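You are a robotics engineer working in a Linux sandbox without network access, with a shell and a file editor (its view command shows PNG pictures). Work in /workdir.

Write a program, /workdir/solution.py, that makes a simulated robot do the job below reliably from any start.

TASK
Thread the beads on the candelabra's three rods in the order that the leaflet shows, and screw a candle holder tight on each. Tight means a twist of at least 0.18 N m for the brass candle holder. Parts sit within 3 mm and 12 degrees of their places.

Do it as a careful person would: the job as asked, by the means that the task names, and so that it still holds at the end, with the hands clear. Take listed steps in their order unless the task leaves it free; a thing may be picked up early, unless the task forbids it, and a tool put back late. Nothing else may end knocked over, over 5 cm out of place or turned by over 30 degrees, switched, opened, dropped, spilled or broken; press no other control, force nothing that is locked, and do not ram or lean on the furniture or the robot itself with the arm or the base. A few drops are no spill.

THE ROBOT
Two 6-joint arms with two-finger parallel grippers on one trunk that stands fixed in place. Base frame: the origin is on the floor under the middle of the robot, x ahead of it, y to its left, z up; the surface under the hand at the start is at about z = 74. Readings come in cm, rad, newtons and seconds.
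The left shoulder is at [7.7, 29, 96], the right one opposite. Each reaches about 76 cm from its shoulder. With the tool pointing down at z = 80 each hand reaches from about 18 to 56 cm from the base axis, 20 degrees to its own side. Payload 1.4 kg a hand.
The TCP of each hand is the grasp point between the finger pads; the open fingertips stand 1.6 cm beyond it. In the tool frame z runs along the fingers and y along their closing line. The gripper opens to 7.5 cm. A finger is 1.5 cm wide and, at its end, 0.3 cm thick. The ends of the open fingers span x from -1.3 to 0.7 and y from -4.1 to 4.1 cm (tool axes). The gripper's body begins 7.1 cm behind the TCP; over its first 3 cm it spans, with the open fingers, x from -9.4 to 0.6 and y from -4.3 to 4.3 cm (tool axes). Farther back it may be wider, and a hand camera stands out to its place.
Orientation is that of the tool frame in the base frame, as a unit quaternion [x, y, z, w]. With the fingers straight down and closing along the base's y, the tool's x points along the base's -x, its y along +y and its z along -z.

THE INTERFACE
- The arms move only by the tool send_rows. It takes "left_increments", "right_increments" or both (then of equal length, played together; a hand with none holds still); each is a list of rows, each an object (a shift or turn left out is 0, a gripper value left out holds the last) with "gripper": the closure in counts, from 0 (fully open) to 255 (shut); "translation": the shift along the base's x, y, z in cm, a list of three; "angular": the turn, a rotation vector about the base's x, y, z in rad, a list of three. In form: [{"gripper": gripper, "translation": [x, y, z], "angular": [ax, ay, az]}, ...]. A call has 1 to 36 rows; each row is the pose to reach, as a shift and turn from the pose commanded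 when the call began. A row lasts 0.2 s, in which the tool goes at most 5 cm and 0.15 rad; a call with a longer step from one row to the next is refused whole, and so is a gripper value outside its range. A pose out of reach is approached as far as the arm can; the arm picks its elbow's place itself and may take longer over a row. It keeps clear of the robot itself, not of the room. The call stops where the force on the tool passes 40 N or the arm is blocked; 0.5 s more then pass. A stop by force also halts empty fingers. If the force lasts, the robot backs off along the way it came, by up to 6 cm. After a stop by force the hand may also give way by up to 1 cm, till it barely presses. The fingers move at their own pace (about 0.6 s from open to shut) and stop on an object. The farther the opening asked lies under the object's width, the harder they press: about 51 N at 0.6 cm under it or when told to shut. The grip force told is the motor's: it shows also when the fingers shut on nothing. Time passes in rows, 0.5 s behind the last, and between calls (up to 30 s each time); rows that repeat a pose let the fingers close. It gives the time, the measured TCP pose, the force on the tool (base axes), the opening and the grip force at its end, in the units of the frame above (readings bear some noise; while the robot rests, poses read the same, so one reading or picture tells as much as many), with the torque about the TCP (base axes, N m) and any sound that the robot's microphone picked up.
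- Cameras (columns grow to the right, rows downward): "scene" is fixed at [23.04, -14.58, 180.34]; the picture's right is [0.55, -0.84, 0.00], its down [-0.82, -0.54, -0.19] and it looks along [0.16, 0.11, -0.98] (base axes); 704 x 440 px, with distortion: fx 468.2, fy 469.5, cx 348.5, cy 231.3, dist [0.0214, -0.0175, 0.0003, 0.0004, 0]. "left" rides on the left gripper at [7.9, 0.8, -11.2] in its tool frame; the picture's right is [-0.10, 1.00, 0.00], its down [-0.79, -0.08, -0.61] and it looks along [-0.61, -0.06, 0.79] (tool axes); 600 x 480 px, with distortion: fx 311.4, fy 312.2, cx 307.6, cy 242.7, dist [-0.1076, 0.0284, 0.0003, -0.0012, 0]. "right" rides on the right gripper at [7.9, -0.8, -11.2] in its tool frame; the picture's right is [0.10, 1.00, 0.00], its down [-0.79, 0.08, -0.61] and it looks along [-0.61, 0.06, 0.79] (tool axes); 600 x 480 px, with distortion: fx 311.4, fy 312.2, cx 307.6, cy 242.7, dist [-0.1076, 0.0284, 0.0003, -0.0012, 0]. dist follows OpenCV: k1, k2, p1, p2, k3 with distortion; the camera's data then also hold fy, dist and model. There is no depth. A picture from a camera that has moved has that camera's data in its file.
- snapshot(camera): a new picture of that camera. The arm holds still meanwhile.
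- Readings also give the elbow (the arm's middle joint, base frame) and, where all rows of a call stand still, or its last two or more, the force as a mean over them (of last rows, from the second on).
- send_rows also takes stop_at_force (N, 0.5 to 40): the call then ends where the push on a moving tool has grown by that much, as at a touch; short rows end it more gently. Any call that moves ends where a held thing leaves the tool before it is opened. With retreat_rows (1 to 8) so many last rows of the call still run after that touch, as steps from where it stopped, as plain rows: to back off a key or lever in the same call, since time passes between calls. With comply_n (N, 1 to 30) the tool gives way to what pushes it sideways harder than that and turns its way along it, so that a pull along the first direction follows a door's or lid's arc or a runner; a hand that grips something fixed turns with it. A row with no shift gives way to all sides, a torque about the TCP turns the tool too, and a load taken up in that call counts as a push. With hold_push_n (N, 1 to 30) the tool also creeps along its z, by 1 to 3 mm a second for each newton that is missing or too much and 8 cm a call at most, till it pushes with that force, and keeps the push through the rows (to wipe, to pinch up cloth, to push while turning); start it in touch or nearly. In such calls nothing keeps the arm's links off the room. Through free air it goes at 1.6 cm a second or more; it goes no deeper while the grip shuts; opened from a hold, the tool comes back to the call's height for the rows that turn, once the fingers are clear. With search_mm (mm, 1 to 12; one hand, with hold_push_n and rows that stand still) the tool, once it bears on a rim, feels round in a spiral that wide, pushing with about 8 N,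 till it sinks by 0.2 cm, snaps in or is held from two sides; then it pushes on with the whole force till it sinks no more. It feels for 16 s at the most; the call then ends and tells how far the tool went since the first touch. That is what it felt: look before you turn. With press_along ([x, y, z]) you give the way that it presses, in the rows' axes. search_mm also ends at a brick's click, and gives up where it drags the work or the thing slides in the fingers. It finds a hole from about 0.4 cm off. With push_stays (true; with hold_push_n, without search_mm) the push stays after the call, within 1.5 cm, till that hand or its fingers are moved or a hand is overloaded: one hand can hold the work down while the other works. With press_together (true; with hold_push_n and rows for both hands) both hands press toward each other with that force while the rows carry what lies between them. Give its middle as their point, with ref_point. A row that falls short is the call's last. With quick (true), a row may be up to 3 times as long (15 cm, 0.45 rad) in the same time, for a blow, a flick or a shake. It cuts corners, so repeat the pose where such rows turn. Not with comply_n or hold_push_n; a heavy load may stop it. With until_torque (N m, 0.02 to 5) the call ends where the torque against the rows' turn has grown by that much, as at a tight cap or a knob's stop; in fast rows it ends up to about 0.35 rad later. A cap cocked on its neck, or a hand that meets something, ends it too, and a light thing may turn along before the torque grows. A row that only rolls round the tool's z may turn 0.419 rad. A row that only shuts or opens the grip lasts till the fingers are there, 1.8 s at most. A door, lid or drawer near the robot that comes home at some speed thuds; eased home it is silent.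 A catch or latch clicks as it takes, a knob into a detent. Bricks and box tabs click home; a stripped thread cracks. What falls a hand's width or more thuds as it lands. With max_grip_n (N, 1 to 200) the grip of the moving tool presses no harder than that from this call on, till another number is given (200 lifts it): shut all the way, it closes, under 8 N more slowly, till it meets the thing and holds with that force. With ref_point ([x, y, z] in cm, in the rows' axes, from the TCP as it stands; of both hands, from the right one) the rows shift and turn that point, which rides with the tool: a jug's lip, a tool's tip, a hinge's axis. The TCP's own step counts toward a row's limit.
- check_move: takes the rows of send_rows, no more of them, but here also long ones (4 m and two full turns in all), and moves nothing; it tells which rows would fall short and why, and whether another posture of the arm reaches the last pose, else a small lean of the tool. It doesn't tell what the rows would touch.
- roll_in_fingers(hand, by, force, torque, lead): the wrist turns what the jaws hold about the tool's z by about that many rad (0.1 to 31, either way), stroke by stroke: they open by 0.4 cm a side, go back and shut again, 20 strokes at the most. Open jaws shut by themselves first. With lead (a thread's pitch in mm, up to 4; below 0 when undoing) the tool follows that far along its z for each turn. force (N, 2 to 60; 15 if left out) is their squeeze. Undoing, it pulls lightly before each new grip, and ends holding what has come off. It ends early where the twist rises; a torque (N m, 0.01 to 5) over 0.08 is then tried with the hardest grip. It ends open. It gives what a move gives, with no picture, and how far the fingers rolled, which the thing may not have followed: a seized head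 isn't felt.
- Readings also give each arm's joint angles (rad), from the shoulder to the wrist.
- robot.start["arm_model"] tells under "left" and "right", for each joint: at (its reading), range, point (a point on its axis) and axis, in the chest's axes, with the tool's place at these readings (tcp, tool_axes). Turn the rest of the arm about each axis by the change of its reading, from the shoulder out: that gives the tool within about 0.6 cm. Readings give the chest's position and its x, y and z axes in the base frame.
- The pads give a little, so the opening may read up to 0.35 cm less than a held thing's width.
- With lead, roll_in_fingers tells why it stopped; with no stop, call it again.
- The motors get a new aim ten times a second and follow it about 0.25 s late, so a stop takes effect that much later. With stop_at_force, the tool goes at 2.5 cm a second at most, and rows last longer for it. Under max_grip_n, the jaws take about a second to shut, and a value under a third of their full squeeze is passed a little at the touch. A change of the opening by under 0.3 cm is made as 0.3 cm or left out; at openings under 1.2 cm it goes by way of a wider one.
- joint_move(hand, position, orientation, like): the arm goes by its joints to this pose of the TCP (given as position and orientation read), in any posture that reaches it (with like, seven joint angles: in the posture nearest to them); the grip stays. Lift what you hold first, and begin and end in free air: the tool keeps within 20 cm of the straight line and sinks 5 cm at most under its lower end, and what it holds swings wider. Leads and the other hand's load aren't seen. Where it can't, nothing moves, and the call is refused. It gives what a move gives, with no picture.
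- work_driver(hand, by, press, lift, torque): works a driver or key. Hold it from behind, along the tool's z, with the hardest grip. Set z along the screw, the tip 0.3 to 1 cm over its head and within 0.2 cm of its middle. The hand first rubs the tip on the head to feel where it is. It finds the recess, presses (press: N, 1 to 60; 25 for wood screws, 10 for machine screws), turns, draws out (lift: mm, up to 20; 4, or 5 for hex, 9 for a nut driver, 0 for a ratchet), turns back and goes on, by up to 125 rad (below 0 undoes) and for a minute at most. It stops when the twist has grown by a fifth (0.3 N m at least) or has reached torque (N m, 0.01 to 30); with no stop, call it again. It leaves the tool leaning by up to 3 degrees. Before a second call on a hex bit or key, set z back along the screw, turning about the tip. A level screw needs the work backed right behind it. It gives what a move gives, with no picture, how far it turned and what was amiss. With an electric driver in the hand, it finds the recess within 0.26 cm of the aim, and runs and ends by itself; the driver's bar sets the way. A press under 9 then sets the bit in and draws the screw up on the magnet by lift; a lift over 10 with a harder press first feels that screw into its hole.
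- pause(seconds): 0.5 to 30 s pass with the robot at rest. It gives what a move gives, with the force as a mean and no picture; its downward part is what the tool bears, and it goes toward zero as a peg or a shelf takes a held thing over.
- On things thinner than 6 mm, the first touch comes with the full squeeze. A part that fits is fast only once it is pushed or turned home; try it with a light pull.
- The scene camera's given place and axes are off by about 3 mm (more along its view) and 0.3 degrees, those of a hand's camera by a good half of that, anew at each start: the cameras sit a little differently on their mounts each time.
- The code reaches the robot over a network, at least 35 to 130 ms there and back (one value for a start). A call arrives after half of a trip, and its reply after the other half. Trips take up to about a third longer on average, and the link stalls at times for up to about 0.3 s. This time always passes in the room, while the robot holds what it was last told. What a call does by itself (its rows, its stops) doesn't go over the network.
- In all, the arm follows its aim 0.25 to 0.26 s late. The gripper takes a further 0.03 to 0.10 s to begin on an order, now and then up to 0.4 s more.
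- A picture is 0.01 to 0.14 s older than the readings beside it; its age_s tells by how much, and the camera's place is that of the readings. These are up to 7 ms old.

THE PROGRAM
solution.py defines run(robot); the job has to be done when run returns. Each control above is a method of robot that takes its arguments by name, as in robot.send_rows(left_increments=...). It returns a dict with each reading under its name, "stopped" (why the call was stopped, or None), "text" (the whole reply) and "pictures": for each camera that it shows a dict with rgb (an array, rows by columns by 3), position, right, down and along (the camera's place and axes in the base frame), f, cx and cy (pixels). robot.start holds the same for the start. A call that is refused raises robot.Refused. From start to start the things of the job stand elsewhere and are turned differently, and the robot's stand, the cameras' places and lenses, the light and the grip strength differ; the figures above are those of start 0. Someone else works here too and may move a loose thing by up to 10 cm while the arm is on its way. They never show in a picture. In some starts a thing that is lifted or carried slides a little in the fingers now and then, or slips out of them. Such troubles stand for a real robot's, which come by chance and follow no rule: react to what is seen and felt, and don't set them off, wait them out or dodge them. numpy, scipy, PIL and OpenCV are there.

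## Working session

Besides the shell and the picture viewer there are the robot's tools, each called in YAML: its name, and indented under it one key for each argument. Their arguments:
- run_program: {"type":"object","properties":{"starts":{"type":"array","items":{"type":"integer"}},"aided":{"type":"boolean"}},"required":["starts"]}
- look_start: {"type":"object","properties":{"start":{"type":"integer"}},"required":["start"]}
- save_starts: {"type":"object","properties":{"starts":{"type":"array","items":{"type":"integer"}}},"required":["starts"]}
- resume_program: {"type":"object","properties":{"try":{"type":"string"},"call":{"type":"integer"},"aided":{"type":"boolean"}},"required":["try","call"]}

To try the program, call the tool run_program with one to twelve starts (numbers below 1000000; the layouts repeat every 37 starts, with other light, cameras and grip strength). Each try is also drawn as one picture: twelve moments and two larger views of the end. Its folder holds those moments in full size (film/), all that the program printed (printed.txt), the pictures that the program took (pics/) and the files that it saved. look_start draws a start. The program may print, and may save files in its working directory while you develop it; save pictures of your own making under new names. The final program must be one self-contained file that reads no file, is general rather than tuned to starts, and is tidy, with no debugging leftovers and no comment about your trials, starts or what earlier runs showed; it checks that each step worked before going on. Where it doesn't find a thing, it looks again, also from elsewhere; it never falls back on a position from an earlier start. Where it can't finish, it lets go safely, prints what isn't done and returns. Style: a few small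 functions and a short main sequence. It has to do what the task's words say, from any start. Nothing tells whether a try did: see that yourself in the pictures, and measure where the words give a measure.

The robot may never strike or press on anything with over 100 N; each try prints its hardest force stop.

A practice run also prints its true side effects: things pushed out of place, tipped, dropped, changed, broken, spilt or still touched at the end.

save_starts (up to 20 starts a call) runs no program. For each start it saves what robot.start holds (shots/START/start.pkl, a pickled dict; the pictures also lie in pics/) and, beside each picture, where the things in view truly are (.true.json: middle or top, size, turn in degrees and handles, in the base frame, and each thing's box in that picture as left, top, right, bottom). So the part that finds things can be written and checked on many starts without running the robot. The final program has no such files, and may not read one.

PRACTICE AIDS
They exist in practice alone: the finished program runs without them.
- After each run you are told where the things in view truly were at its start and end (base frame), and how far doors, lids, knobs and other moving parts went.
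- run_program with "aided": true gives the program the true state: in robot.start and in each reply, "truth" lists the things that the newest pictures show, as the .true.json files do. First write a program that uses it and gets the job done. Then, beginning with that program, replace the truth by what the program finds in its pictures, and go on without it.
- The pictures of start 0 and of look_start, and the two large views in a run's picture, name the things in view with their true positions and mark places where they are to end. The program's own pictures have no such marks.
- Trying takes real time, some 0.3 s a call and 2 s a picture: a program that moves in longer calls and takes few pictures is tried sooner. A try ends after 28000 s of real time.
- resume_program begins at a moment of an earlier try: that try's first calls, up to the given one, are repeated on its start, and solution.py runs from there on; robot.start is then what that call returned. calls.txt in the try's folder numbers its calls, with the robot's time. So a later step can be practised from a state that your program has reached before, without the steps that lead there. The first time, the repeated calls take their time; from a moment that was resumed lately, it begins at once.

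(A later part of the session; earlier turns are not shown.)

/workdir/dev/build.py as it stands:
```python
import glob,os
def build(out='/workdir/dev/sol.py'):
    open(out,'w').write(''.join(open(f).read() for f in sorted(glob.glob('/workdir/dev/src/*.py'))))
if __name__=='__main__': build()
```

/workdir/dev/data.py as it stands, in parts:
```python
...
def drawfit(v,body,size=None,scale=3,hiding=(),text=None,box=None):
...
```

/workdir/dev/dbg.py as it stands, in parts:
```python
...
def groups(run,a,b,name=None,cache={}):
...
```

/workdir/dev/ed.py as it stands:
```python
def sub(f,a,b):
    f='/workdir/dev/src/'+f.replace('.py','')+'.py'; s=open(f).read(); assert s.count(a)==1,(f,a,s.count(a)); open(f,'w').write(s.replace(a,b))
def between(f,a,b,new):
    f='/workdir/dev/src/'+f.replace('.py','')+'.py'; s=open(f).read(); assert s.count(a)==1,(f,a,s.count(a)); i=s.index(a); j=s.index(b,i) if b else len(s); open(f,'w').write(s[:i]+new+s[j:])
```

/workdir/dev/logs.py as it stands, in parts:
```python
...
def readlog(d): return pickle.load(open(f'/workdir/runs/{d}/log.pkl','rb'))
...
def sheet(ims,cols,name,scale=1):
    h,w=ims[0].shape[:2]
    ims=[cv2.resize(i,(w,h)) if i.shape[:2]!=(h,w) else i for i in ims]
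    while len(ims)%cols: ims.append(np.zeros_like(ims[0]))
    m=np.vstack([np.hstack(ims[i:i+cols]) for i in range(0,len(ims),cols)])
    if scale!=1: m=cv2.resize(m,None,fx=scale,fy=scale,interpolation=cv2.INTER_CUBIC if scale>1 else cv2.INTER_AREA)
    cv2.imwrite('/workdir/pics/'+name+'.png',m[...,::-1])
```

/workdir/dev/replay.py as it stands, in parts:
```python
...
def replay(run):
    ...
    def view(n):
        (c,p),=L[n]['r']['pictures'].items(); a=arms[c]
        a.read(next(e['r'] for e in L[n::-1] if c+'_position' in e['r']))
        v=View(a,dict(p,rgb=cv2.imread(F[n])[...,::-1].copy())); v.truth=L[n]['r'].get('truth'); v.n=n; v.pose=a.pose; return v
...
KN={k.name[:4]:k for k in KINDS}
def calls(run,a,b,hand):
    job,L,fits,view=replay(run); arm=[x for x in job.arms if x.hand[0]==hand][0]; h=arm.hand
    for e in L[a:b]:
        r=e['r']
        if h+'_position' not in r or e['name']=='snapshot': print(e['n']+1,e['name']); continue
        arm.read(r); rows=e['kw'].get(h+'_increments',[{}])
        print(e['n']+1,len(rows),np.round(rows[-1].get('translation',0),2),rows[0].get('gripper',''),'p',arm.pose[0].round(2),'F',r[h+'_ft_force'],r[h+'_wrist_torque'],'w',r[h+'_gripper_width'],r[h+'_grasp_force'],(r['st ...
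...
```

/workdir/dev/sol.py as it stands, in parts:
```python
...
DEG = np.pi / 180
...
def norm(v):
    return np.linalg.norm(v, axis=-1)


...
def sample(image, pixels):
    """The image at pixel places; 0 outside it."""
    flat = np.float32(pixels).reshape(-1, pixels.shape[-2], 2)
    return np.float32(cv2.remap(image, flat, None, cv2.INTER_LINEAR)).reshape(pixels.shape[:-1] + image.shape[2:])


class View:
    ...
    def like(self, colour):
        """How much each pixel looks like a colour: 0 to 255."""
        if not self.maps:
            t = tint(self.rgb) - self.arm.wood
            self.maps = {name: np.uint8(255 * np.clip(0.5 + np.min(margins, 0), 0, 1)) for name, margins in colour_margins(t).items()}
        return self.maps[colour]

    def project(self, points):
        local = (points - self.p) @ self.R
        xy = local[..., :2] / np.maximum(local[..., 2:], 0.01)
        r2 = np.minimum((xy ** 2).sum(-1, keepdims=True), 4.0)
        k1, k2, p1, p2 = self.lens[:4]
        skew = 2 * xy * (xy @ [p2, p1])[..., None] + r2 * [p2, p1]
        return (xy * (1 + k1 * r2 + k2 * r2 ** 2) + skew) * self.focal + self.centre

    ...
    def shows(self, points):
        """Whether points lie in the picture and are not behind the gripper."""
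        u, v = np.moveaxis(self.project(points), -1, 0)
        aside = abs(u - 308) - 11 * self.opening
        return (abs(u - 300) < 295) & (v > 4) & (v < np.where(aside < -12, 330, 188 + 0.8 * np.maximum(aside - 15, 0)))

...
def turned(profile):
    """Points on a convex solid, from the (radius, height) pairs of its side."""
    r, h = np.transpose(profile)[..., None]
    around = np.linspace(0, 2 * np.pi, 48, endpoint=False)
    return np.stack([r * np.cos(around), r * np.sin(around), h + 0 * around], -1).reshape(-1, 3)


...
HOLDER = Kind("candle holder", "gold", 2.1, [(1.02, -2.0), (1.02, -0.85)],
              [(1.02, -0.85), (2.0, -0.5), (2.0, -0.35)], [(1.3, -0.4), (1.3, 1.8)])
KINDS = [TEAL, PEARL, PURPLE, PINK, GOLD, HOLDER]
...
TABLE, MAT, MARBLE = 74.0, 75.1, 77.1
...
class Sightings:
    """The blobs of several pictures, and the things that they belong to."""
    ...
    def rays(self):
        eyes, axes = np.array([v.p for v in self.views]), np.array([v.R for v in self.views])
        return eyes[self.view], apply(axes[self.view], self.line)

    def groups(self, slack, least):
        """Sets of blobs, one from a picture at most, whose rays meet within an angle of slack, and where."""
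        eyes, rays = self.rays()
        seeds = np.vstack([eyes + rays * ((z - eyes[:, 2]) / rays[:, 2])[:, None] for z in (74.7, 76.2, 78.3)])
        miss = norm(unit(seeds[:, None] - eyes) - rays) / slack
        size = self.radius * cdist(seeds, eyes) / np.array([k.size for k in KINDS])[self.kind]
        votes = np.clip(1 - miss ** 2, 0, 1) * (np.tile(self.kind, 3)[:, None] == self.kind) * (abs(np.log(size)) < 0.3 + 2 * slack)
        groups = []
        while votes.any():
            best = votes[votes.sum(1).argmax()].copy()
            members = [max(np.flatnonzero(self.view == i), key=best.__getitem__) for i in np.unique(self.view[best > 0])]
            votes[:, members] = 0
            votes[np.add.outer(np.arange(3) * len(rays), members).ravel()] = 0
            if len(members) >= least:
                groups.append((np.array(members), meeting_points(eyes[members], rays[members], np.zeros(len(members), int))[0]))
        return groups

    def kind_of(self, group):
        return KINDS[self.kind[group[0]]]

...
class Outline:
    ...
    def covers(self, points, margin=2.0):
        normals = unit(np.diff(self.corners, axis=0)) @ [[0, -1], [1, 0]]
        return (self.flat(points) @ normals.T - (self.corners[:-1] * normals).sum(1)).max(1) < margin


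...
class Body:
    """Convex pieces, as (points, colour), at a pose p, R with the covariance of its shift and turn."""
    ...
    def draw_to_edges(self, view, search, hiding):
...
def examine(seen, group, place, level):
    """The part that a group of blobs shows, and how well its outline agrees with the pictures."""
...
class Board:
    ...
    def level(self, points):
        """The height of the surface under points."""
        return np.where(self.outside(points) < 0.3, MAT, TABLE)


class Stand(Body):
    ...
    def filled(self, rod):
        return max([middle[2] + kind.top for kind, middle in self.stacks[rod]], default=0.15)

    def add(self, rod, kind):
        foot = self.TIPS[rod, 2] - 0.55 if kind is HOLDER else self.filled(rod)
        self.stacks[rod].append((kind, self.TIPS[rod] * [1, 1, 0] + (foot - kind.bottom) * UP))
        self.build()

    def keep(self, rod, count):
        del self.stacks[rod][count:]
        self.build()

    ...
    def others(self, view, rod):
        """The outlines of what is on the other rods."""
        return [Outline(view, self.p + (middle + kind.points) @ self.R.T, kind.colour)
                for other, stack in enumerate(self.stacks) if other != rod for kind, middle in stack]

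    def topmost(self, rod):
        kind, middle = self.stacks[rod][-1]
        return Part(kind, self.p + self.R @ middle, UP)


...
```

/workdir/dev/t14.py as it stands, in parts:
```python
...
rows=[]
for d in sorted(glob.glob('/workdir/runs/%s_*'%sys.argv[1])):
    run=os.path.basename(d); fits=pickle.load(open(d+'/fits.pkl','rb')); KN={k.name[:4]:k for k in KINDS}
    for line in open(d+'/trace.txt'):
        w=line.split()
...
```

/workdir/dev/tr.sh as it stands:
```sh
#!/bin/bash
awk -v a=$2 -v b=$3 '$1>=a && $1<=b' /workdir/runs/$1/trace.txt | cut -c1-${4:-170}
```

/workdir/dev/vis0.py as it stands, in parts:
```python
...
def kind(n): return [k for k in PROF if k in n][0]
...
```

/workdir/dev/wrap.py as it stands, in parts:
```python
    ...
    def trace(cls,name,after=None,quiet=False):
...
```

View /workdir/runs/022_start3/film.png

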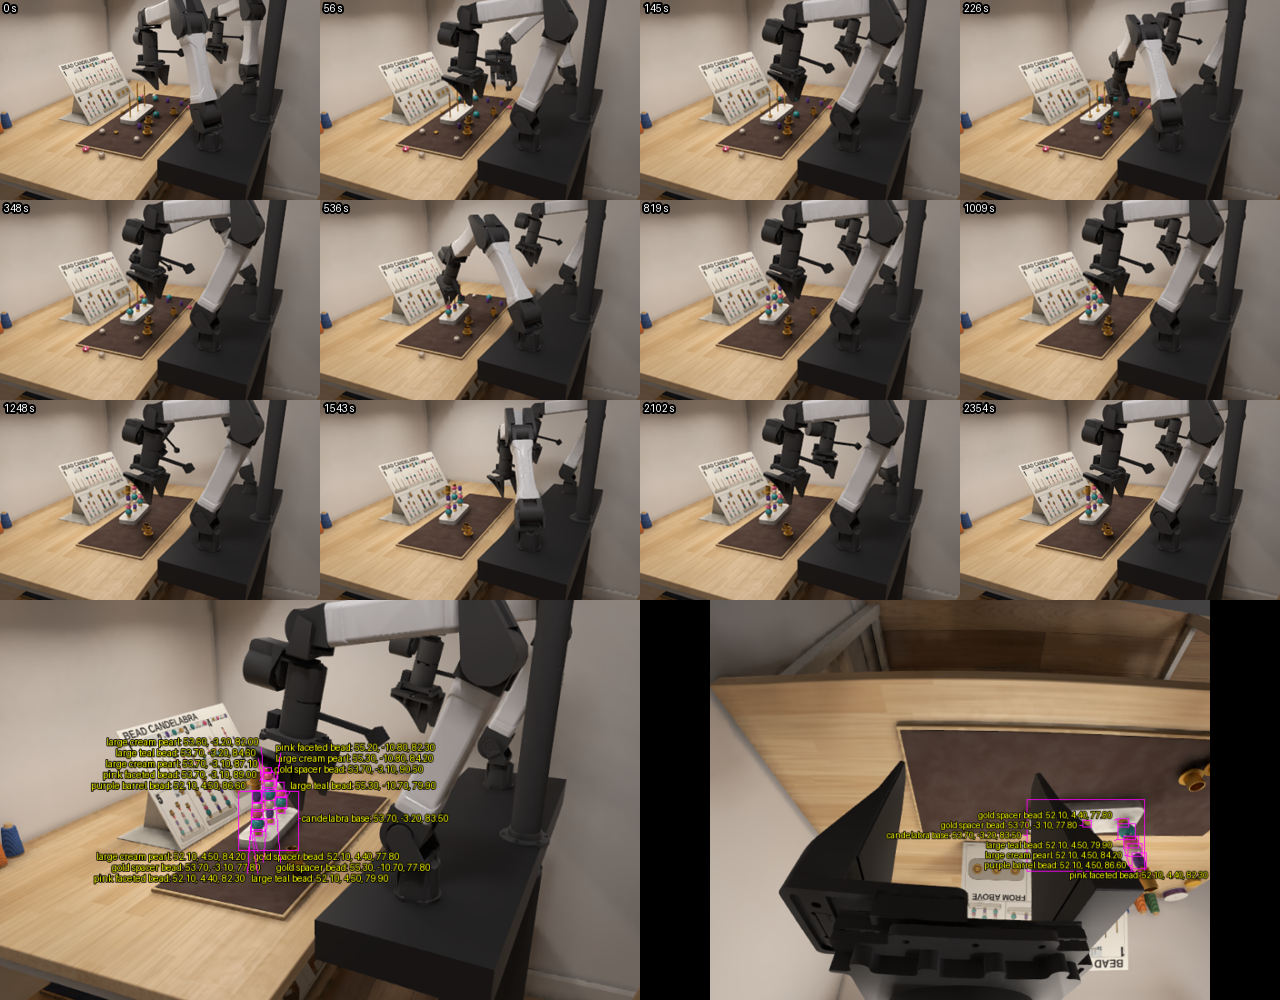

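```bash
cd /workdir/dev; python3 - <<'E'
from ed import *
between('c_parts','        seeds = np.vstack([eyes + rays','        groups = []','''        heights = np.arange(TABLE + 0.5, MARBLE + 2, 20 * slack)
        seeds = np.vstack([eyes + rays * ((z - eyes[:, 2]) / rays[:, 2])[:, None] for z in heights])
        source, distances = np.tile(np.arange(len(rays)), len(heights)), cdist(seeds, eyes)
        cosines = (seeds @ rays.T - (eyes * rays).sum(1)) / distances
        size = self.radius * distances / np.array([k.size for k in KINDS])[self.kind]
        votes = np.clip(1 - 2 * (1 - cosines) / slack ** 2, 0, 1)
        votes *= (self.kind[source, None] == self.kind) & (abs(np.log(size)) < 0.3 + 2 * slack)
''')
sub('c_parts','''            votes[:, members] = 0
            votes[np.add.outer(np.arange(3) * len(rays), members).ravel()] = 0
''','''            votes[:, members] = votes[np.isin(source, members)] = 0
''')
E
python3 build.py; cat > t15.py <<'E'
"""redo all inspects of runs"""
from replay import *
np.set_printoptions(precision=2,suppress=True,linewidth=200)
def inspects(pat):
    for d in sorted(glob.glob('/workdir/runs/%s'%pat)):
        run=os.path.basename(d); T=[l for l in open(d+'/trace.txt') if l.split()[1] in('inspect','stock')]; job=None
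        for a,b in zip(T,T[1:]):
            if 'inspect' in a and 'stock' in b:
                if not job: job,L,fits,view=replay(run)
                p=np.array(a.split('[')[1].split(']')[0].split(),float); n0,n1=int(a.split()[0]),int(b.split()[0])
                yield run,n0,a.split()[2][:4],p,a.split('/')[-1].strip(),job,[view(e['n']) for e in L[n0:n1] if e['name']=='snapshot']
if __name__=='__main__':
  ims=[]
  for run,n0,name,p,tilt,job,V in inspects(sys.argv[1]):
    seen=Sightings(V); s=''
    for g,place in seen.groups(0.02,2):
        if norm(place-p)<3.5:
            k=seen.kind_of(g); part,ag=examine(seen,g,place,job.board.level(place)); s+=' | %s %d %s tilt %d ag %.2f'%(k.name[:4],len(g),part.p,k.tilt(part.axis)/DEG,ag)
            if k is HOLDER: ims+=[drawfit(v,part,130,text='%s %d'%(run[9:],n0)) for v in V]
    print(run[4:],n0,name,tilt,s,[(t['centre'],t['tilt']) for t in V[0].truth if norm(t['centre']-p)<2])
  sheet(ims,12,'a')
E
python3 t15.py '022_*'
```

```text
start14 526 pear 0  | pear 4 [54.83 48.14 75.07] tilt 0 ag 0.67 [([54.8, 48.2, 75.1], 0)]
start14 571 pink 67  | pink 4 [27.07 50.2  75.23] tilt 52 ag 0.87 [([27.0, 50.2, 75.3], 55)]
start14 596 pink 1  | pink 4 [44.46 -1.35 76.  ] tilt 0 ag 0.85 [([44.5, -1.3, 76.0], 0)]
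start14 634 gold 22  | gold 4 [67.63 -7.99 74.81] tilt 22 ag 0.79 [([67.6, -7.9, 74.5], 0)]
start14 667 gold 7  | gold 4 [39.93  7.48 75.65] tilt 0 ag 0.84 [([40.0, 7.5, 75.6], 0)]
start14 767 cand 52  | cand 3 [30.99  6.66 75.98] tilt 59 ag 0.85 []
start15 760 cand 59  | cand 4 [28.69 15.91 76.03] tilt 52 ag 0.95 []
start15 790 cand 14  | cand 3 [47.46 31.52 77.1 ] tilt 0 ag 0.57 []
start18 510 pear 0  | pear 4 [48.88  9.69 76.17] tilt 0 ag 0.85 [([48.8, 9.7, 76.2], 0)]
start19 653 gold 22  | gold 4 [42.58  4.28 75.65] tilt 0 ag 0.80 [([42.6, 4.1, 75.6], 0)]
start19 853 cand 52  | cand 4 [34.97  5.45 75.98] tilt 59 ag 0.91 []
start19 881 cand 0  | cand 4 [42.35  2.55 77.1 ] tilt 0 ag 0.64 []
start19 910 cand 107  | cand 4 [41.02 -7.86 77.08] tilt 59 ag 0.87 []
start19 938 cand 0  | cand 4 [44.13 15.8  77.1 ] tilt 0 ag 0.82 []
start22 643 gold 1  | gold 4 [39.62 12.31 75.65] tilt 0 ag 0.71 [([39.7, 12.3, 75.6], 0)]
start22 783 cand 112  | cand 4 [27.06 17.5  75.89] tilt 112 ag 0.94 []
start22 811 cand 67  | cand 4 [43.17 47.91 77.13] tilt 52 ag 0.90 []
start22 875 cand 59  | cand 4 [43.18 47.92 77.13] tilt 52 ag 0.97 []
start22 939 cand 52  | cand 4 [43.19 47.98 77.13] tilt 52 ag 0.92 []
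start22 964 cand 0  | cand 4 [40.86  5.25 77.1 ] tilt 0 ag 0.89 []
start23 285 pink 0  | pink 4 [ 22.66 -17.47  76.  ] tilt 0 ag 0.91 [([22.7, -17.4, 76.0], 0)]
start23 333 pink 0  | pink 4 [ 17.66 -22.92  74.9 ] tilt 0 ag 0.99 [([17.8, -22.9, 74.9], 180)]
start23 591 pear 0  | pear 4 [21.15 31.08 76.17] tilt 0 ag 1.00 [([21.2, 31.1, 76.2], 0)]
start23 626 pink 82  | pink 4 [39.31 39.4  75.33] tilt 82 ag 0.65 [([39.3, 39.5, 75.3], 90)]
start23 653 pink 1  | pink 4 [42.04 31.2  76.  ] tilt 0 ag 0.86 [([42.0, 31.2, 76.0], 180)]
start23 693 gold 22  | gold 4 [ 51.28 -21.42  74.88] tilt 29 ag 0.85 [([51.3, -21.4, 74.9], 30)]
start23 722 gold 0  | gold 4 [ 45.29 -22.3   75.65] tilt 0 ag 0.75 [([45.2, -22.2, 75.6], 0)]
start25 639 gold 90  | gold 4 [25.93  3.82 74.95] tilt 90 ag 0.74 [([25.9, 3.8, 74.9], 90)]
start25 671 gold 34  | gold 3 [34.44  9.62 75.65] tilt 0 ag 0.69 []
start25 956 cand 112  | cand 4 [31.21  7.2  76.99] tilt 112 ag 0.76 []
start25 986 cand 33  | cand 4 [37.02  2.82 77.13] tilt 52 ag 0.79 []
start25 1014 cand 2  | cand 4 [40.67 -9.62 77.1 ] tilt 0 ag 0.90 []
start27 416 pear 52  | pear 3 [31.04 39.67 75.2 ] tilt 52 ag 0.77 [([31.1, 39.7, 75.2], 120)]
start27 440 pear 0  | pear 4 [46.57 26.98 76.17] tilt 0 ag 0.91 [([46.6, 27.0, 76.1], 180)]
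start27 587 pear 52  | pear 4 [19.9 16.5 75.2] tilt 52 ag 0.74 [([20.0, 16.6, 75.2], 120)]
start27 613 pear 0  | pear 4 [46.44 27.23 76.17] tilt 0 ag 0.81 [([46.5, 27.2, 76.1], 180)]
start27 651 pink 75  | pink 4 [49.69 37.75 75.23] tilt 52 ag 0.82 [([49.7, 37.7, 75.3], 56)]
start27 677 pink 0  | pink 4 [34.12 -8.2  76.  ] tilt 0 ag 0.94 [([34.2, -8.1, 76.0], 0)]
start3 220 teal 0  []
start3 540 teal 22  | teal 4 [ 48.94 -31.01  76.7 ] tilt 29 ag 0.89 [([48.9, -31.2, 76.7], 147)]
start3 566 teal 0  | teal 4 [38.24 -2.4  76.6 ] tilt 0 ag 0.85 [([38.2, -2.4, 76.6], 180)]
start3 724 pink 67  | pink 4 [ 65.88 -28.82  75.29] tilt 59 ag 0.62 [([65.9, -29.1, 75.3], 56)]
start3 755 pink 40  | pink 4 [ 49.24 -34.89  76.  ] tilt 0 ag 0.98 [([49.2, -35.1, 76.0], 0)]
start3 1006 cand 0  []
start3 1296 cand 67  | cand 2 [37.32 12.61 77.08] tilt 59 ag 0.38 []
start3 1586 cand 59  []
start33 540 pear 0  | pear 4 [19.2  24.35 76.17] tilt 0 ag 0.90 [([19.3, 24.4, 76.2], 0)]
start33 577 pink 0  | pink 4 [20.8  37.69 76.  ] tilt 0 ag 1.00 [([20.9, 37.8, 76.0], 0)]
start33 747 cand 52  | cand 4 [18.79 12.5  75.98] tilt 59 ag 0.90 []
start33 770 cand 38  | cand 4 [33.33  5.49 77.13] tilt 52 ag 0.89 []
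start33 798 cand 14  | cand 4 [36.34 23.41 77.1 ] tilt 0 ag 0.84 []
start33 862 cand 22  | cand 4 [36.33 23.42 77.1 ] tilt 0 ag 0.84 []
start36 534 purp 90  | purp 4 [ 71.66 -24.62  75.  ] tilt 90 ag 0.81 [([71.7, -24.7, 75.0], 84)]
start36 562 purp 0  | purp 4 [ 42.3 -13.4  76.4] tilt 0 ag 0.93 [([42.3, -13.4, 76.4], 180)]
start7 543 pear 0  []
```

View /workdir/pics/a.png

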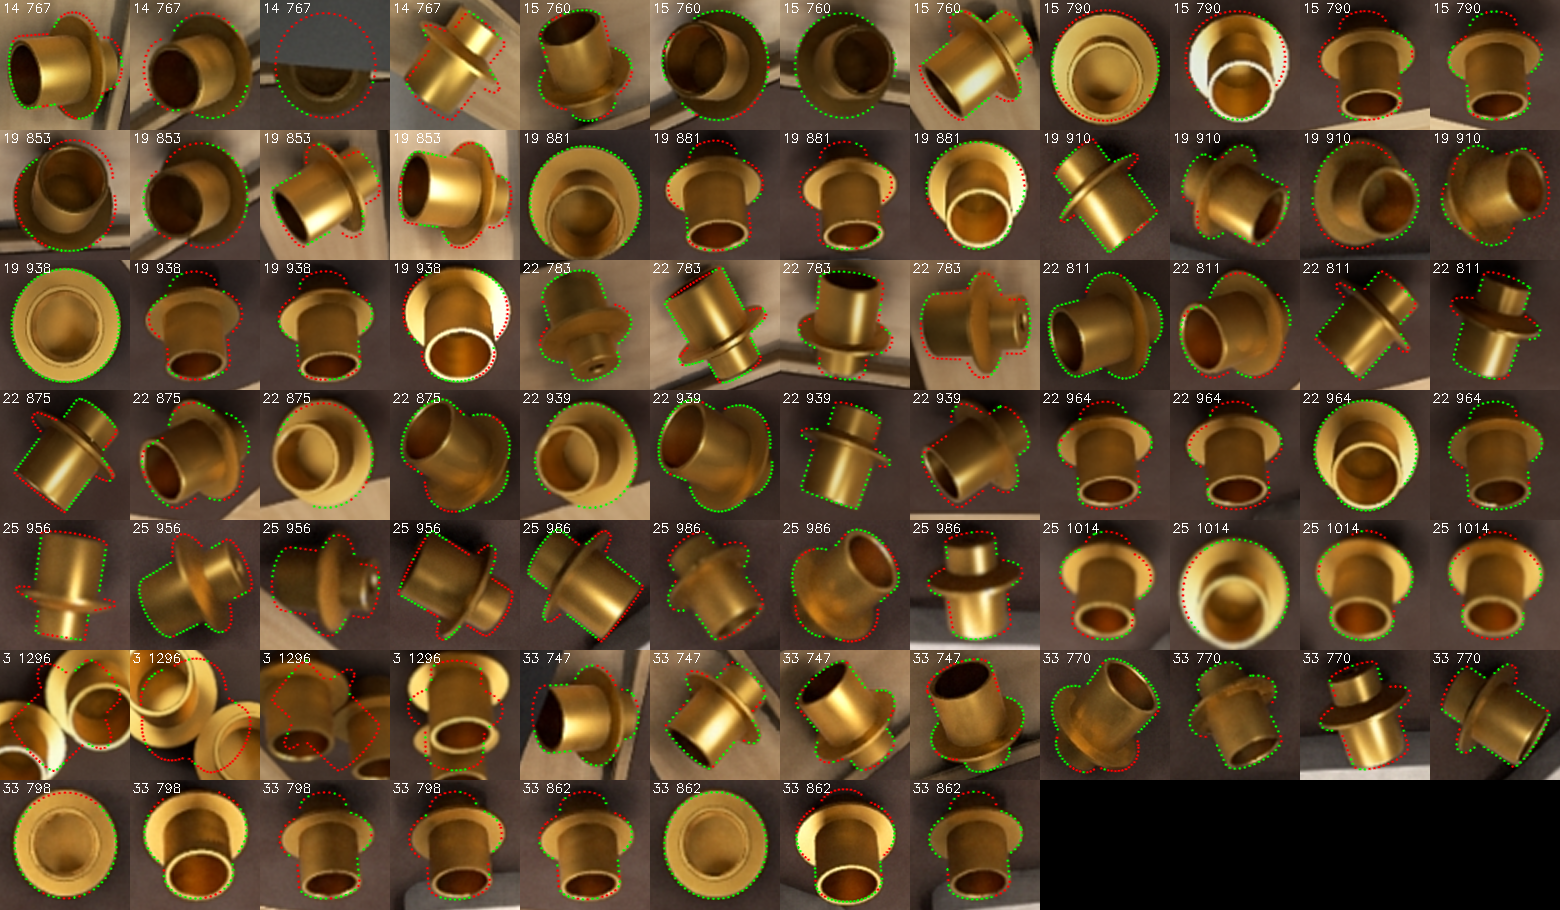

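```bash
cd /workdir/dev; python3 replay.py 022_start3 870 889 l; python3 replay.py 022_start25 845 854 l; python3 show.py 022_start3 889 891 893 895 022_start25 854 1028
```

```text
870 1 [-0.17 -0.32  0.06]  p [51.47  4.15 92.45] F [1.6, -0.2, -0.7] [-0.07, 0.01, -0.03] w 2.5 51.2 
871 1 [-0.02  0.02  0.13]  p [51.48  4.37 92.57] F [6.0, -5.9, -1.2] [0.05, 0.0, 0.09] w 2.5 50.6 
872 1 [-0.03 -0.2   0.01]  p [51.48  4.01 93.12] F [1.5, -2.0, -1.2] [-0.04, -0.06, 0.02] w 2.5 51.2 
873 1 [-0.02  0.15 -0.54]  p [51.4   4.09 92.54] F [1.6, -1.3, -0.2] [0.05, 0.0, 0.03] w 2.5 50.9 
874 1 [ 0.05  0.07 -0.3 ]  p [51.38  4.08 92.28] F [1.6, -2.7, 0.3] [0.01, 0.03, -0.04] w 2.5 50.9 
875 1 [ 0.07  0.09 -0.3 ]  p [51.36  4.12 92.01] F [4.2, -4.1, 1.0] [0.07, 0.11, 0.0] w 2.5 51.2 
876 1 [ 0.1   0.05 -0.3 ]  p [51.51  4.15 91.98] F [1.4, -1.1, 0.6] [0.03, 0.05, -0.01] w 2.5 51.0 
877 1 [-0.06  0.01 -0.31]  p [51.51  4.14 91.99] F [2.2, -3.2, 1.9] [0.06, 0.05, 0.03] w 2.5 51.2 
878 1 [-0.06  0.02 -0.3 ]  p [51.53  4.15 91.95] F [0.7, -1.3, 3.6] [0.01, 0.16, 0.01] w 2.5 51.0 
879 1 [-0.08  0.01 -0.31]  p [51.53  4.15 91.9 ] F [-3.8, 2.4, 1.3] [0.0, 0.08, -0.04] w 2.5 50.6 
880 1 [-0.08  0.01 -0.31]  p [51.53  4.13 91.9 ] F [-1.0, -1.2, 3.3] [0.06, 0.2, -0.05] w 2.5 50.7 
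881 1 [-0.08  0.03 -0.31]  p [51.52  4.11 91.88] F [0.3, -1.5, 5.1] [0.08, 0.19, -0.02] w 2.5 51.5 
882 1 [-0.07  0.05 -0.31]  p [51.51  4.13 91.85] F [-2.7, -0.2, 3.0] [0.1, 0.15, 0.02] w 2.5 51.5 
883 snapshot
884 20 [ 0.45  1.32 -0.09]  p [51.57  5.16 91.85] F [-4.4, 2.1, 1.8] [-0.02, -0.03, 0.08] w 2.5 50.4 
885 1 [ 0.24 -0.39  1.73]  p [51.59  5.04 91.98] F [0.1, -1.6, -1.1] [-0.05, -0.02, -0.08] w 2.5 50.6 
886 1 [-0.  0. -0.] 126 p [51.63  5.08 91.98] F [-2.2, 1.1, -0.4] [0.01, -0.06, -0.01] w 3.79 0.0 
887 3 [-0.39  1.53  3.67]  p [51.24  6.33 95.25] F [3.0, -1.4, -1.1] [0.01, -0.06, 0.03] w 3.79 0.0 
888 1 [-0.1   0.2   1.46]  p [51.39  6.8  96.82] F [-1.8, 0.8, -1.7] [-0.1, -0.08, -0.01] w 3.79 0.0 
889 snapshot
845 1 [-0.02  0.01 -0.3 ]  p [45.77  0.61 92.14] F [5.4, -5.2, 4.9] [0.01, 0.14, 0.06] w 2.52 50.0 
846 1 [ 0.01  0.06 -0.3 ]  p [45.8   0.69 92.06] F [-0.4, -0.4, 4.5] [0.05, 0.16, -0.01] w 2.52 50.0 
847 1 [-0.02 -0.02 -0.31]  p [45.82  0.65 92.07] F [2.2, -3.4, 5.0] [0.05, 0.12, 0.0] w 2.52 49.8 
848 snapshot
849 20 [ 0.38  1.43 -0.14]  p [46.39  1.86 92.04] F [-6.6, 2.5, 1.5] [-0.01, -0.04, 0.08] w 2.52 50.0 
850 1 [ 0.39 -0.29  1.34]  p [46.3   1.88 92.15] F [7.3, -3.0, 3.1] [0.06, 0.06, 0.03] w 2.52 50.0 
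851 1 [-0.  0. -0.] 125 p [46.32  1.88 92.12] F [-2.7, 1.9, -0.7] [0.02, 0.0, 0.02] w 3.82 0.0 
852 4 [-0.05  1.14  3.82]  p [46.23  2.96 95.38] F [-1.3, 0.1, -2.4] [0.04, -0.01, 0.0] w 3.82 0.1 
853 2 [-0.3   1.22  3.52]  p [45.89  3.97 99.02] F [-2.7, 1.2, -4.3] [-0.11, -0.09, -0.05] w 3.82 0.1 
854 snapshot
```

View /workdir/pics/a.png

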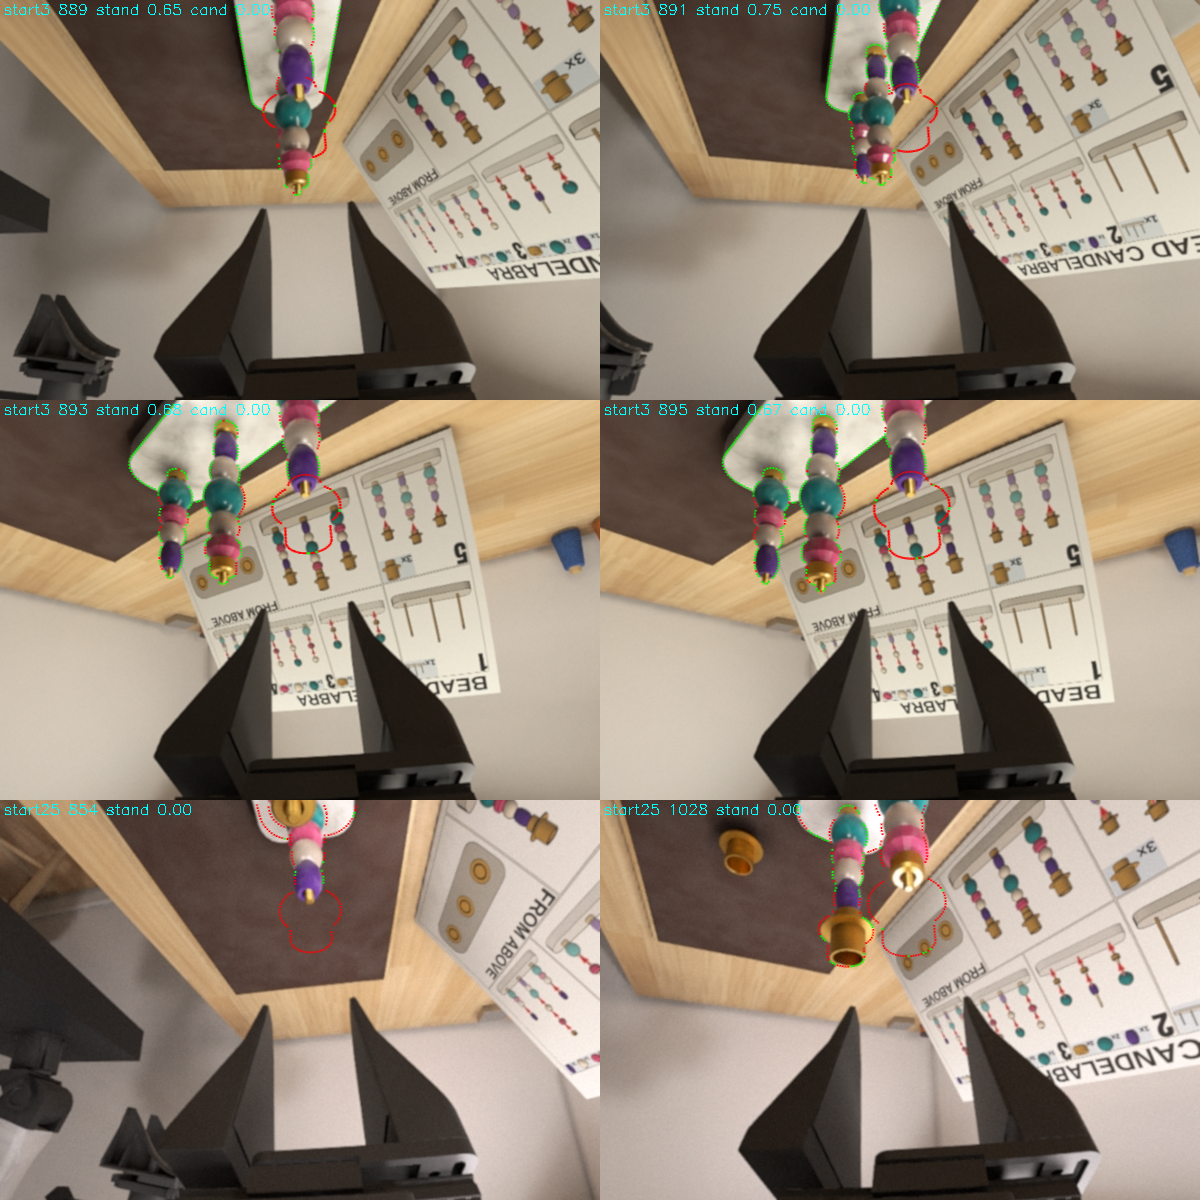

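```bash
cd /workdir/dev; cat > t16.py <<'E'
from replay import *
rows=[]
for d in sorted(glob.glob('/workdir/runs/022_*')):
    run=os.path.basename(d); job,L,fits,view=replay(run); st=job.stand; prev=None; i=0
    for line in open(d+'/trace.txt'):
        w=line.split()
        if w[1]=='is_on' and w[2]=='True':
            n=int(w[0])
            if (run,n) in(('022_start7',613),('022_start14',678)): break
            if (run,n)==('022_start15',743) or i>=len(STEPS): continue
            v=view(n-1); f=[f for f in fits if f['n']==n-1 and f['name']=='stand'][0]; st.p,st.R=f['p'],f['R']
            def feats(kind,rod,label):
                lo=st.filled(rod); st.add(rod,kind); part=st.topmost(rod); others=st.others(v,rod)
                hi=min(st.filled(rod),st.TIPS[rod,2])
                if v.shows(part.p) and norm(v.p-part.p)<32 and not any(o.covers(part.p[None])[0] for o in others):
                    a=st.topmost(rod).fit(v,0,5,others)
                    p2=st.topmost(rod); p2.cov=p2.cov*.16; a2=p2.draw_to_edges(v,3,others)
                    lo=max(lo,hi-(kind.top-kind.bottom))
                    bare=Body([(turned([(.285,lo+.1),(.285,hi)])+st.TIPS[rod]*[1,1,0],'gold')],st.p,st.R,[.1]*3+[.002]*3); b=bare.draw_to_edges(v,3,others)
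                    inner=part.p+.7*kind.points; fill=(sample(v.like(kind.colour),v.project(inner))>127).mean()
                    ax=part.p+np.linspace(kind.bottom,kind.top,9)[1:-1,None]*UP; g=(sample(v.like('gold'),v.project(ax))>127).mean()
                    rows.append((kind.name[:4],label,a,a2,b,fill,g,run,n))
                st.keep(rod,-1)
            feats(*STEPS[i],1); st.add(STEPS[i][1],STEPS[i][0]); i+=1
            for rod in range(3):
                nxt=[k for k,r in STEPS[i:] if r==rod]
                if nxt: feats(nxt[0],rod,0)
pickle.dump(rows,open('ison.pkl','wb'))
np.set_printoptions(precision=2,suppress=True,linewidth=200)
for k in KN:
    for lab in (1,0):
        X=np.array([r[2:7] for r in rows if r[0]==k and r[1]==lab]); print(k,lab,len(X),*[np.percentile(c,[0,5,50,95,100]) for c in X.T])
E
python3 t16.py
```

```text
teal 1 36 [0.65 0.78 0.88 0.95 0.96] [0.56 0.61 0.87 0.93 0.96] [0.12 0.17 0.23 0.35 0.37] [0.82 0.85 0.9  0.92 0.93] [0.   0.   0.   0.14 0.14]
teal 0 79 [0.08 0.13 0.23 0.31 0.35] [0.1  0.12 0.21 0.3  0.33] [0.59 0.65 0.78 0.88 0.93] [0. 0. 0. 0. 0.] [1. 1. 1. 1. 1.]
pear 1 47 [0.72 0.75 0.87 0.93 0.94] [0.72 0.74 0.87 0.93 0.94] [0.13 0.17 0.26 0.36 0.43] [0.77 0.83 0.88 0.95 0.97] [0.   0.   0.14 0.14 0.29]
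pear 0 138 [0.13 0.18 0.26 0.39 0.46] [0.13 0.16 0.24 0.38 0.45] [0.51 0.64 0.78 0.87 0.93] [0.   0.   0.15 0.66 0.73] [0.14 0.86 1.   1.   1.  ]
purp 1 36 [0.69 0.76 0.9  0.95 0.98] [0.72 0.75 0.9  0.96 0.98] [0.13 0.18 0.25 0.37 0.41] [0.58 0.68 0.93 0.98 0.99] [0.   0.   0.   0.14 0.14]
purp 0 120 [0.15 0.2  0.29 0.43 0.47] [0.16 0.19 0.27 0.43 0.47] [0.48 0.64 0.8  0.92 0.95] [0.   0.   0.   0.   0.11] [0.86 1.   1.   1.   1.  ]
pink 1 35 [0.76 0.8  0.89 0.93 0.94] [0.62 0.71 0.86 0.94 0.95] [0.18 0.2  0.33 0.48 0.53] [0.48 0.52 0.9  0.94 0.96] [0.   0.   0.   0.04 0.14]
pink 0 82 [0.11 0.14 0.21 0.35 0.44] [0.05 0.11 0.19 0.32 0.4 ] [0.57 0.61 0.75 0.84 0.89] [0.  0.  0.  0.  0.1] [1. 1. 1. 1. 1.]
gold 1 45 [0.67 0.73 0.88 0.95 0.97] [0.68 0.73 0.89 0.94 0.96] [0.23 0.32 0.52 0.72 0.79] [0.23 0.29 0.57 1.   1.  ] [0.71 0.89 1.   1.   1.  ]
gold 0 38 [0.06 0.08 0.19 0.38 0.46] [0.04 0.05 0.11 0.34 0.42] [0.55 0.66 0.83 0.92 0.95] [0.03 0.08 0.15 0.18 0.19] [0.   0.63 1.   1.   1.  ]
cand 1 15 [0.72 0.73 0.85 0.94 0.99] [0.65 0.7  0.85 0.96 0.97] [0.   0.   0.31 0.47 0.52] [0.89 0.95 1.   1.   1.  ] [0.86 0.96 1.   1.   1.  ]
cand 0 118 [0.04 0.14 0.23 0.37 0.49] [0.06 0.09 0.21 0.36 0.52] [0.   0.   0.73 0.91 0.93] [0.   0.   0.02 0.06 0.11] [0.   0.   0.14 0.14 0.43]
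```

```bash
cd /workdir/dev; python3 replay.py 022_start15 730 741 r;python3 replay.py 022_start15 730 741 l | head -0; python3 replay.py 022_start19 713 719 r; python3 replay.py 022_start23 278 285 l; ./tr.sh 022_start23 276 300 130 | grep -v "fit stand"; python3 - <<'E'
from replay import *
L=readlog('022_start23'); print(L[283]['r']['text'][:600])
for run in ('022_start3','022_start15','022_start25'):
    L=readlog(run); D=[]
    for a,b in zip(L,L[1:]):
        if b['name']=='snapshot' and a['name']=='send_rows':
            (h,p),=b['r']['pictures'].items(); R=Rotation.from_quat(a['r'][h+'_orientation']).as_matrix()
            D.append(p['position']-(a['r'][h+'_position']+R@CAMERA_MOUNT[h][0]))
    print(run,np.percentile(norm(D),[10,50,90,99,100]))
E
```

```text
730 1 0  p [ 24.06 -29.85  98.97] F [1.2, 1.1, 0.0] [0.01, -0.01, -0.05] w 3.79 0.1 
731 snapshot
732 1 0  p [ 24.06 -29.84  98.97] F [0.8, 0.3, 1.4] [-0.01, -0.03, -0.05] w 3.79 0.1 
733 snapshot
734 1 0  p [ 24.06 -29.85  98.97] F [0.8, 0.3, 0.8] [-0.02, -0.01, -0.02] w 3.79 0.1 
735 1 0  p [ 24.06 -29.85  98.97] F [1.7, 0.1, 0.1] [-0.01, -0.04, 0.0] w 3.79 0.2 
736 1 0  p [ 24.06 -29.85  98.97] F [0.9, 1.0, 0.7] [0.02, 0.02, -0.04] w 3.79 0.0 
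737 snapshot
738 1 0  p [ 24.06 -29.84  98.97] F [0.5, 0.1, 1.0] [-0.01, -0.02, -0.02] w 3.79 0.0 
739 1 0  p [ 24.06 -29.84  98.97] F [1.1, 0.5, 1.1] [-0.04, 0.0, -0.03] w 3.79 0.0 
740 1 0  p [ 24.06 -29.84  98.97] F [0.8, 0.6, 1.0] [-0.03, -0.02, -0.01] w 3.79 0.1 
741 1 0  p [ 24.06 -29.85  98.97] F [1.0, 0.7, 0.8] [-0.01, 0.02, -0.05] w 3.79 0.0 
713 7 [ 4.1   2.13 -2.55]  p [54.98 -4.74 93.68] F [-10.9, -1.2, -2.8] [-0.05, -0.1, -0.1] w 2.5 50.2 
714 snapshot
715 1 [ 0.1  -0.05 -1.  ]  p [54.97 -4.75 92.46] F [-11.8, -2.8, -3.2] [-0.08, -0.04, -0.1] w 2.5 50.3 
716 1 [ 0.1  -0.04  0.22]  p [55.11 -4.69 92.58] F [10.3, 2.8, 1.2] [0.0, 0.04, 0.07] w 2.5 50.0 
717 1 [-0.04 -0.1   0.09]  p [55.12 -4.86 92.5 ] F [2.7, 0.8, -0.1] [-0.03, 0.0, -0.03] w 2.5 50.1 
718 1 [-0.05  0.08  0.18]  p [55.06 -4.93 92.51] F [2.8, 0.1, 0.0] [-0.01, 0.02, 0.02] w 2.5 49.7 
719 snapshot
278 snapshot
279 1 0  p [24.02 29.98 99.1 ] F [1.1, -0.6, 0.0] [0.04, 0.01, -0.04] w 4.3 0.0 
280 18 [ -2.84 -47.07 -16.01] 112 p [ 22.81 -14.99  81.67] F [-1.4, 5.8, 0.9] [0.06, 0.03, -0.02] w 4.3 0.0 
281 snapshot
282 4 [-0.39 -1.   -3.12]  p [ 22.6  -15.9   78.73] F [-0.8, 1.5, 3.2] [0.08, 0.06, 0.03] w 4.3 0.0 
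283 snapshot
284 2 [-0.12 -0.76 -1.98]  p [ 22.5  -15.97  78.71] F [1.3, 1.4, 1.4] [0.01, 0.0, -0.03] w 4.3 0.0 
285 10 [0.07 0.07 5.03]  p [ 22.44 -15.87  82.9 ] F [-0.8, -0.4, 0.1] [-0.05, -0.03, 0.01] w 4.3 0.1 
 278     fit purp 0.78 [0.78 0.78] [39.2   3.16 79.47] moved [-0.02  0.03 -0.03] turn 0.5
 278    is_on True
 278  done t=301 real=535 stand [39.23  3.15 76.94] 2.6
 278   advance pink 0
 278    pick l pink@[ 22.73 -17.38  76.  ]/0 h-90/l37 0
 281     fit pink 0.80  [ 22.49 -17.25  75.98] moved [-0.23  0.13 -0.02] turn 0.1
 283     fit pink 0.77 [0.77 0.77] [ 22.52 -17.34  75.92] moved [ 0.03 -0.09 -0.05] turn 0.1
 284     !! TROUBLE the left arm stopped: left hand out of reach, approached as far as the arm can
 284   recover pink 0
 285    inspect pink@[ 22.52 -17.34  75.92]/0
 294    stock [1, 4, 2, 3, 1, 3] stand [39.23  3.15 76.94] 2.6 gold@[ 51.31 -21.41  74.81]/22 pink@[39.26 39.5  75.33]/82
 294   advance pink 0
 294    pick l pink@[ 22.66 -17.47  76.  ]/0 h-112/l37 0
 297     fit pink 0.86  [ 22.66 -17.29  75.92] moved [-0.01  0.18 -0.08] turn 0.1
 299     fit pink 0.69 [0.69 0.69] [ 22.5  -17.33  75.86] moved [-0.16 -0.04 -0.06] turn 0.0
time_s: 312.1
left_position: [21.13, -18.11, 80.91]
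left_orientation: [0.664, 0.647, -0.263, 0.267]
left_ft_force: [1.3, 1.4, 1.4]
left_wrist_torque: [0.01, 0.0, -0.03]
left_gripper_width: 4.3
left_grasp_force: 0.0
left_joint angles: [1.208, 0.642, 0.0, 1.841, -0.075, 1.316, -0.293]
left_elbow: [12.31, 13.4, 117.2]
left hand out of reach, approached as far as the arm can: row 1 (row 1: the arm would meet the robot's body; short by 0.9 cm and 0.0 rad)
right_position: [24.25, -29.93, 99.23]
right_orientation: [-0.036, 0.993, -0.005, 0.111]
right_ft_force: [1.1, -0.2, 0.6]
right_wrist_torque: [0.
022_start3 [0.02 0.04 0.08 0.14 0.19]
022_start15 [0.02 0.03 0.06 0.1  0.13]
022_start25 [0.02 0.04 0.08 0.16 0.22]Exception ignored on flushing sys.stdout:
BrokenPipeError: [Errno 32] Broken pipe
```

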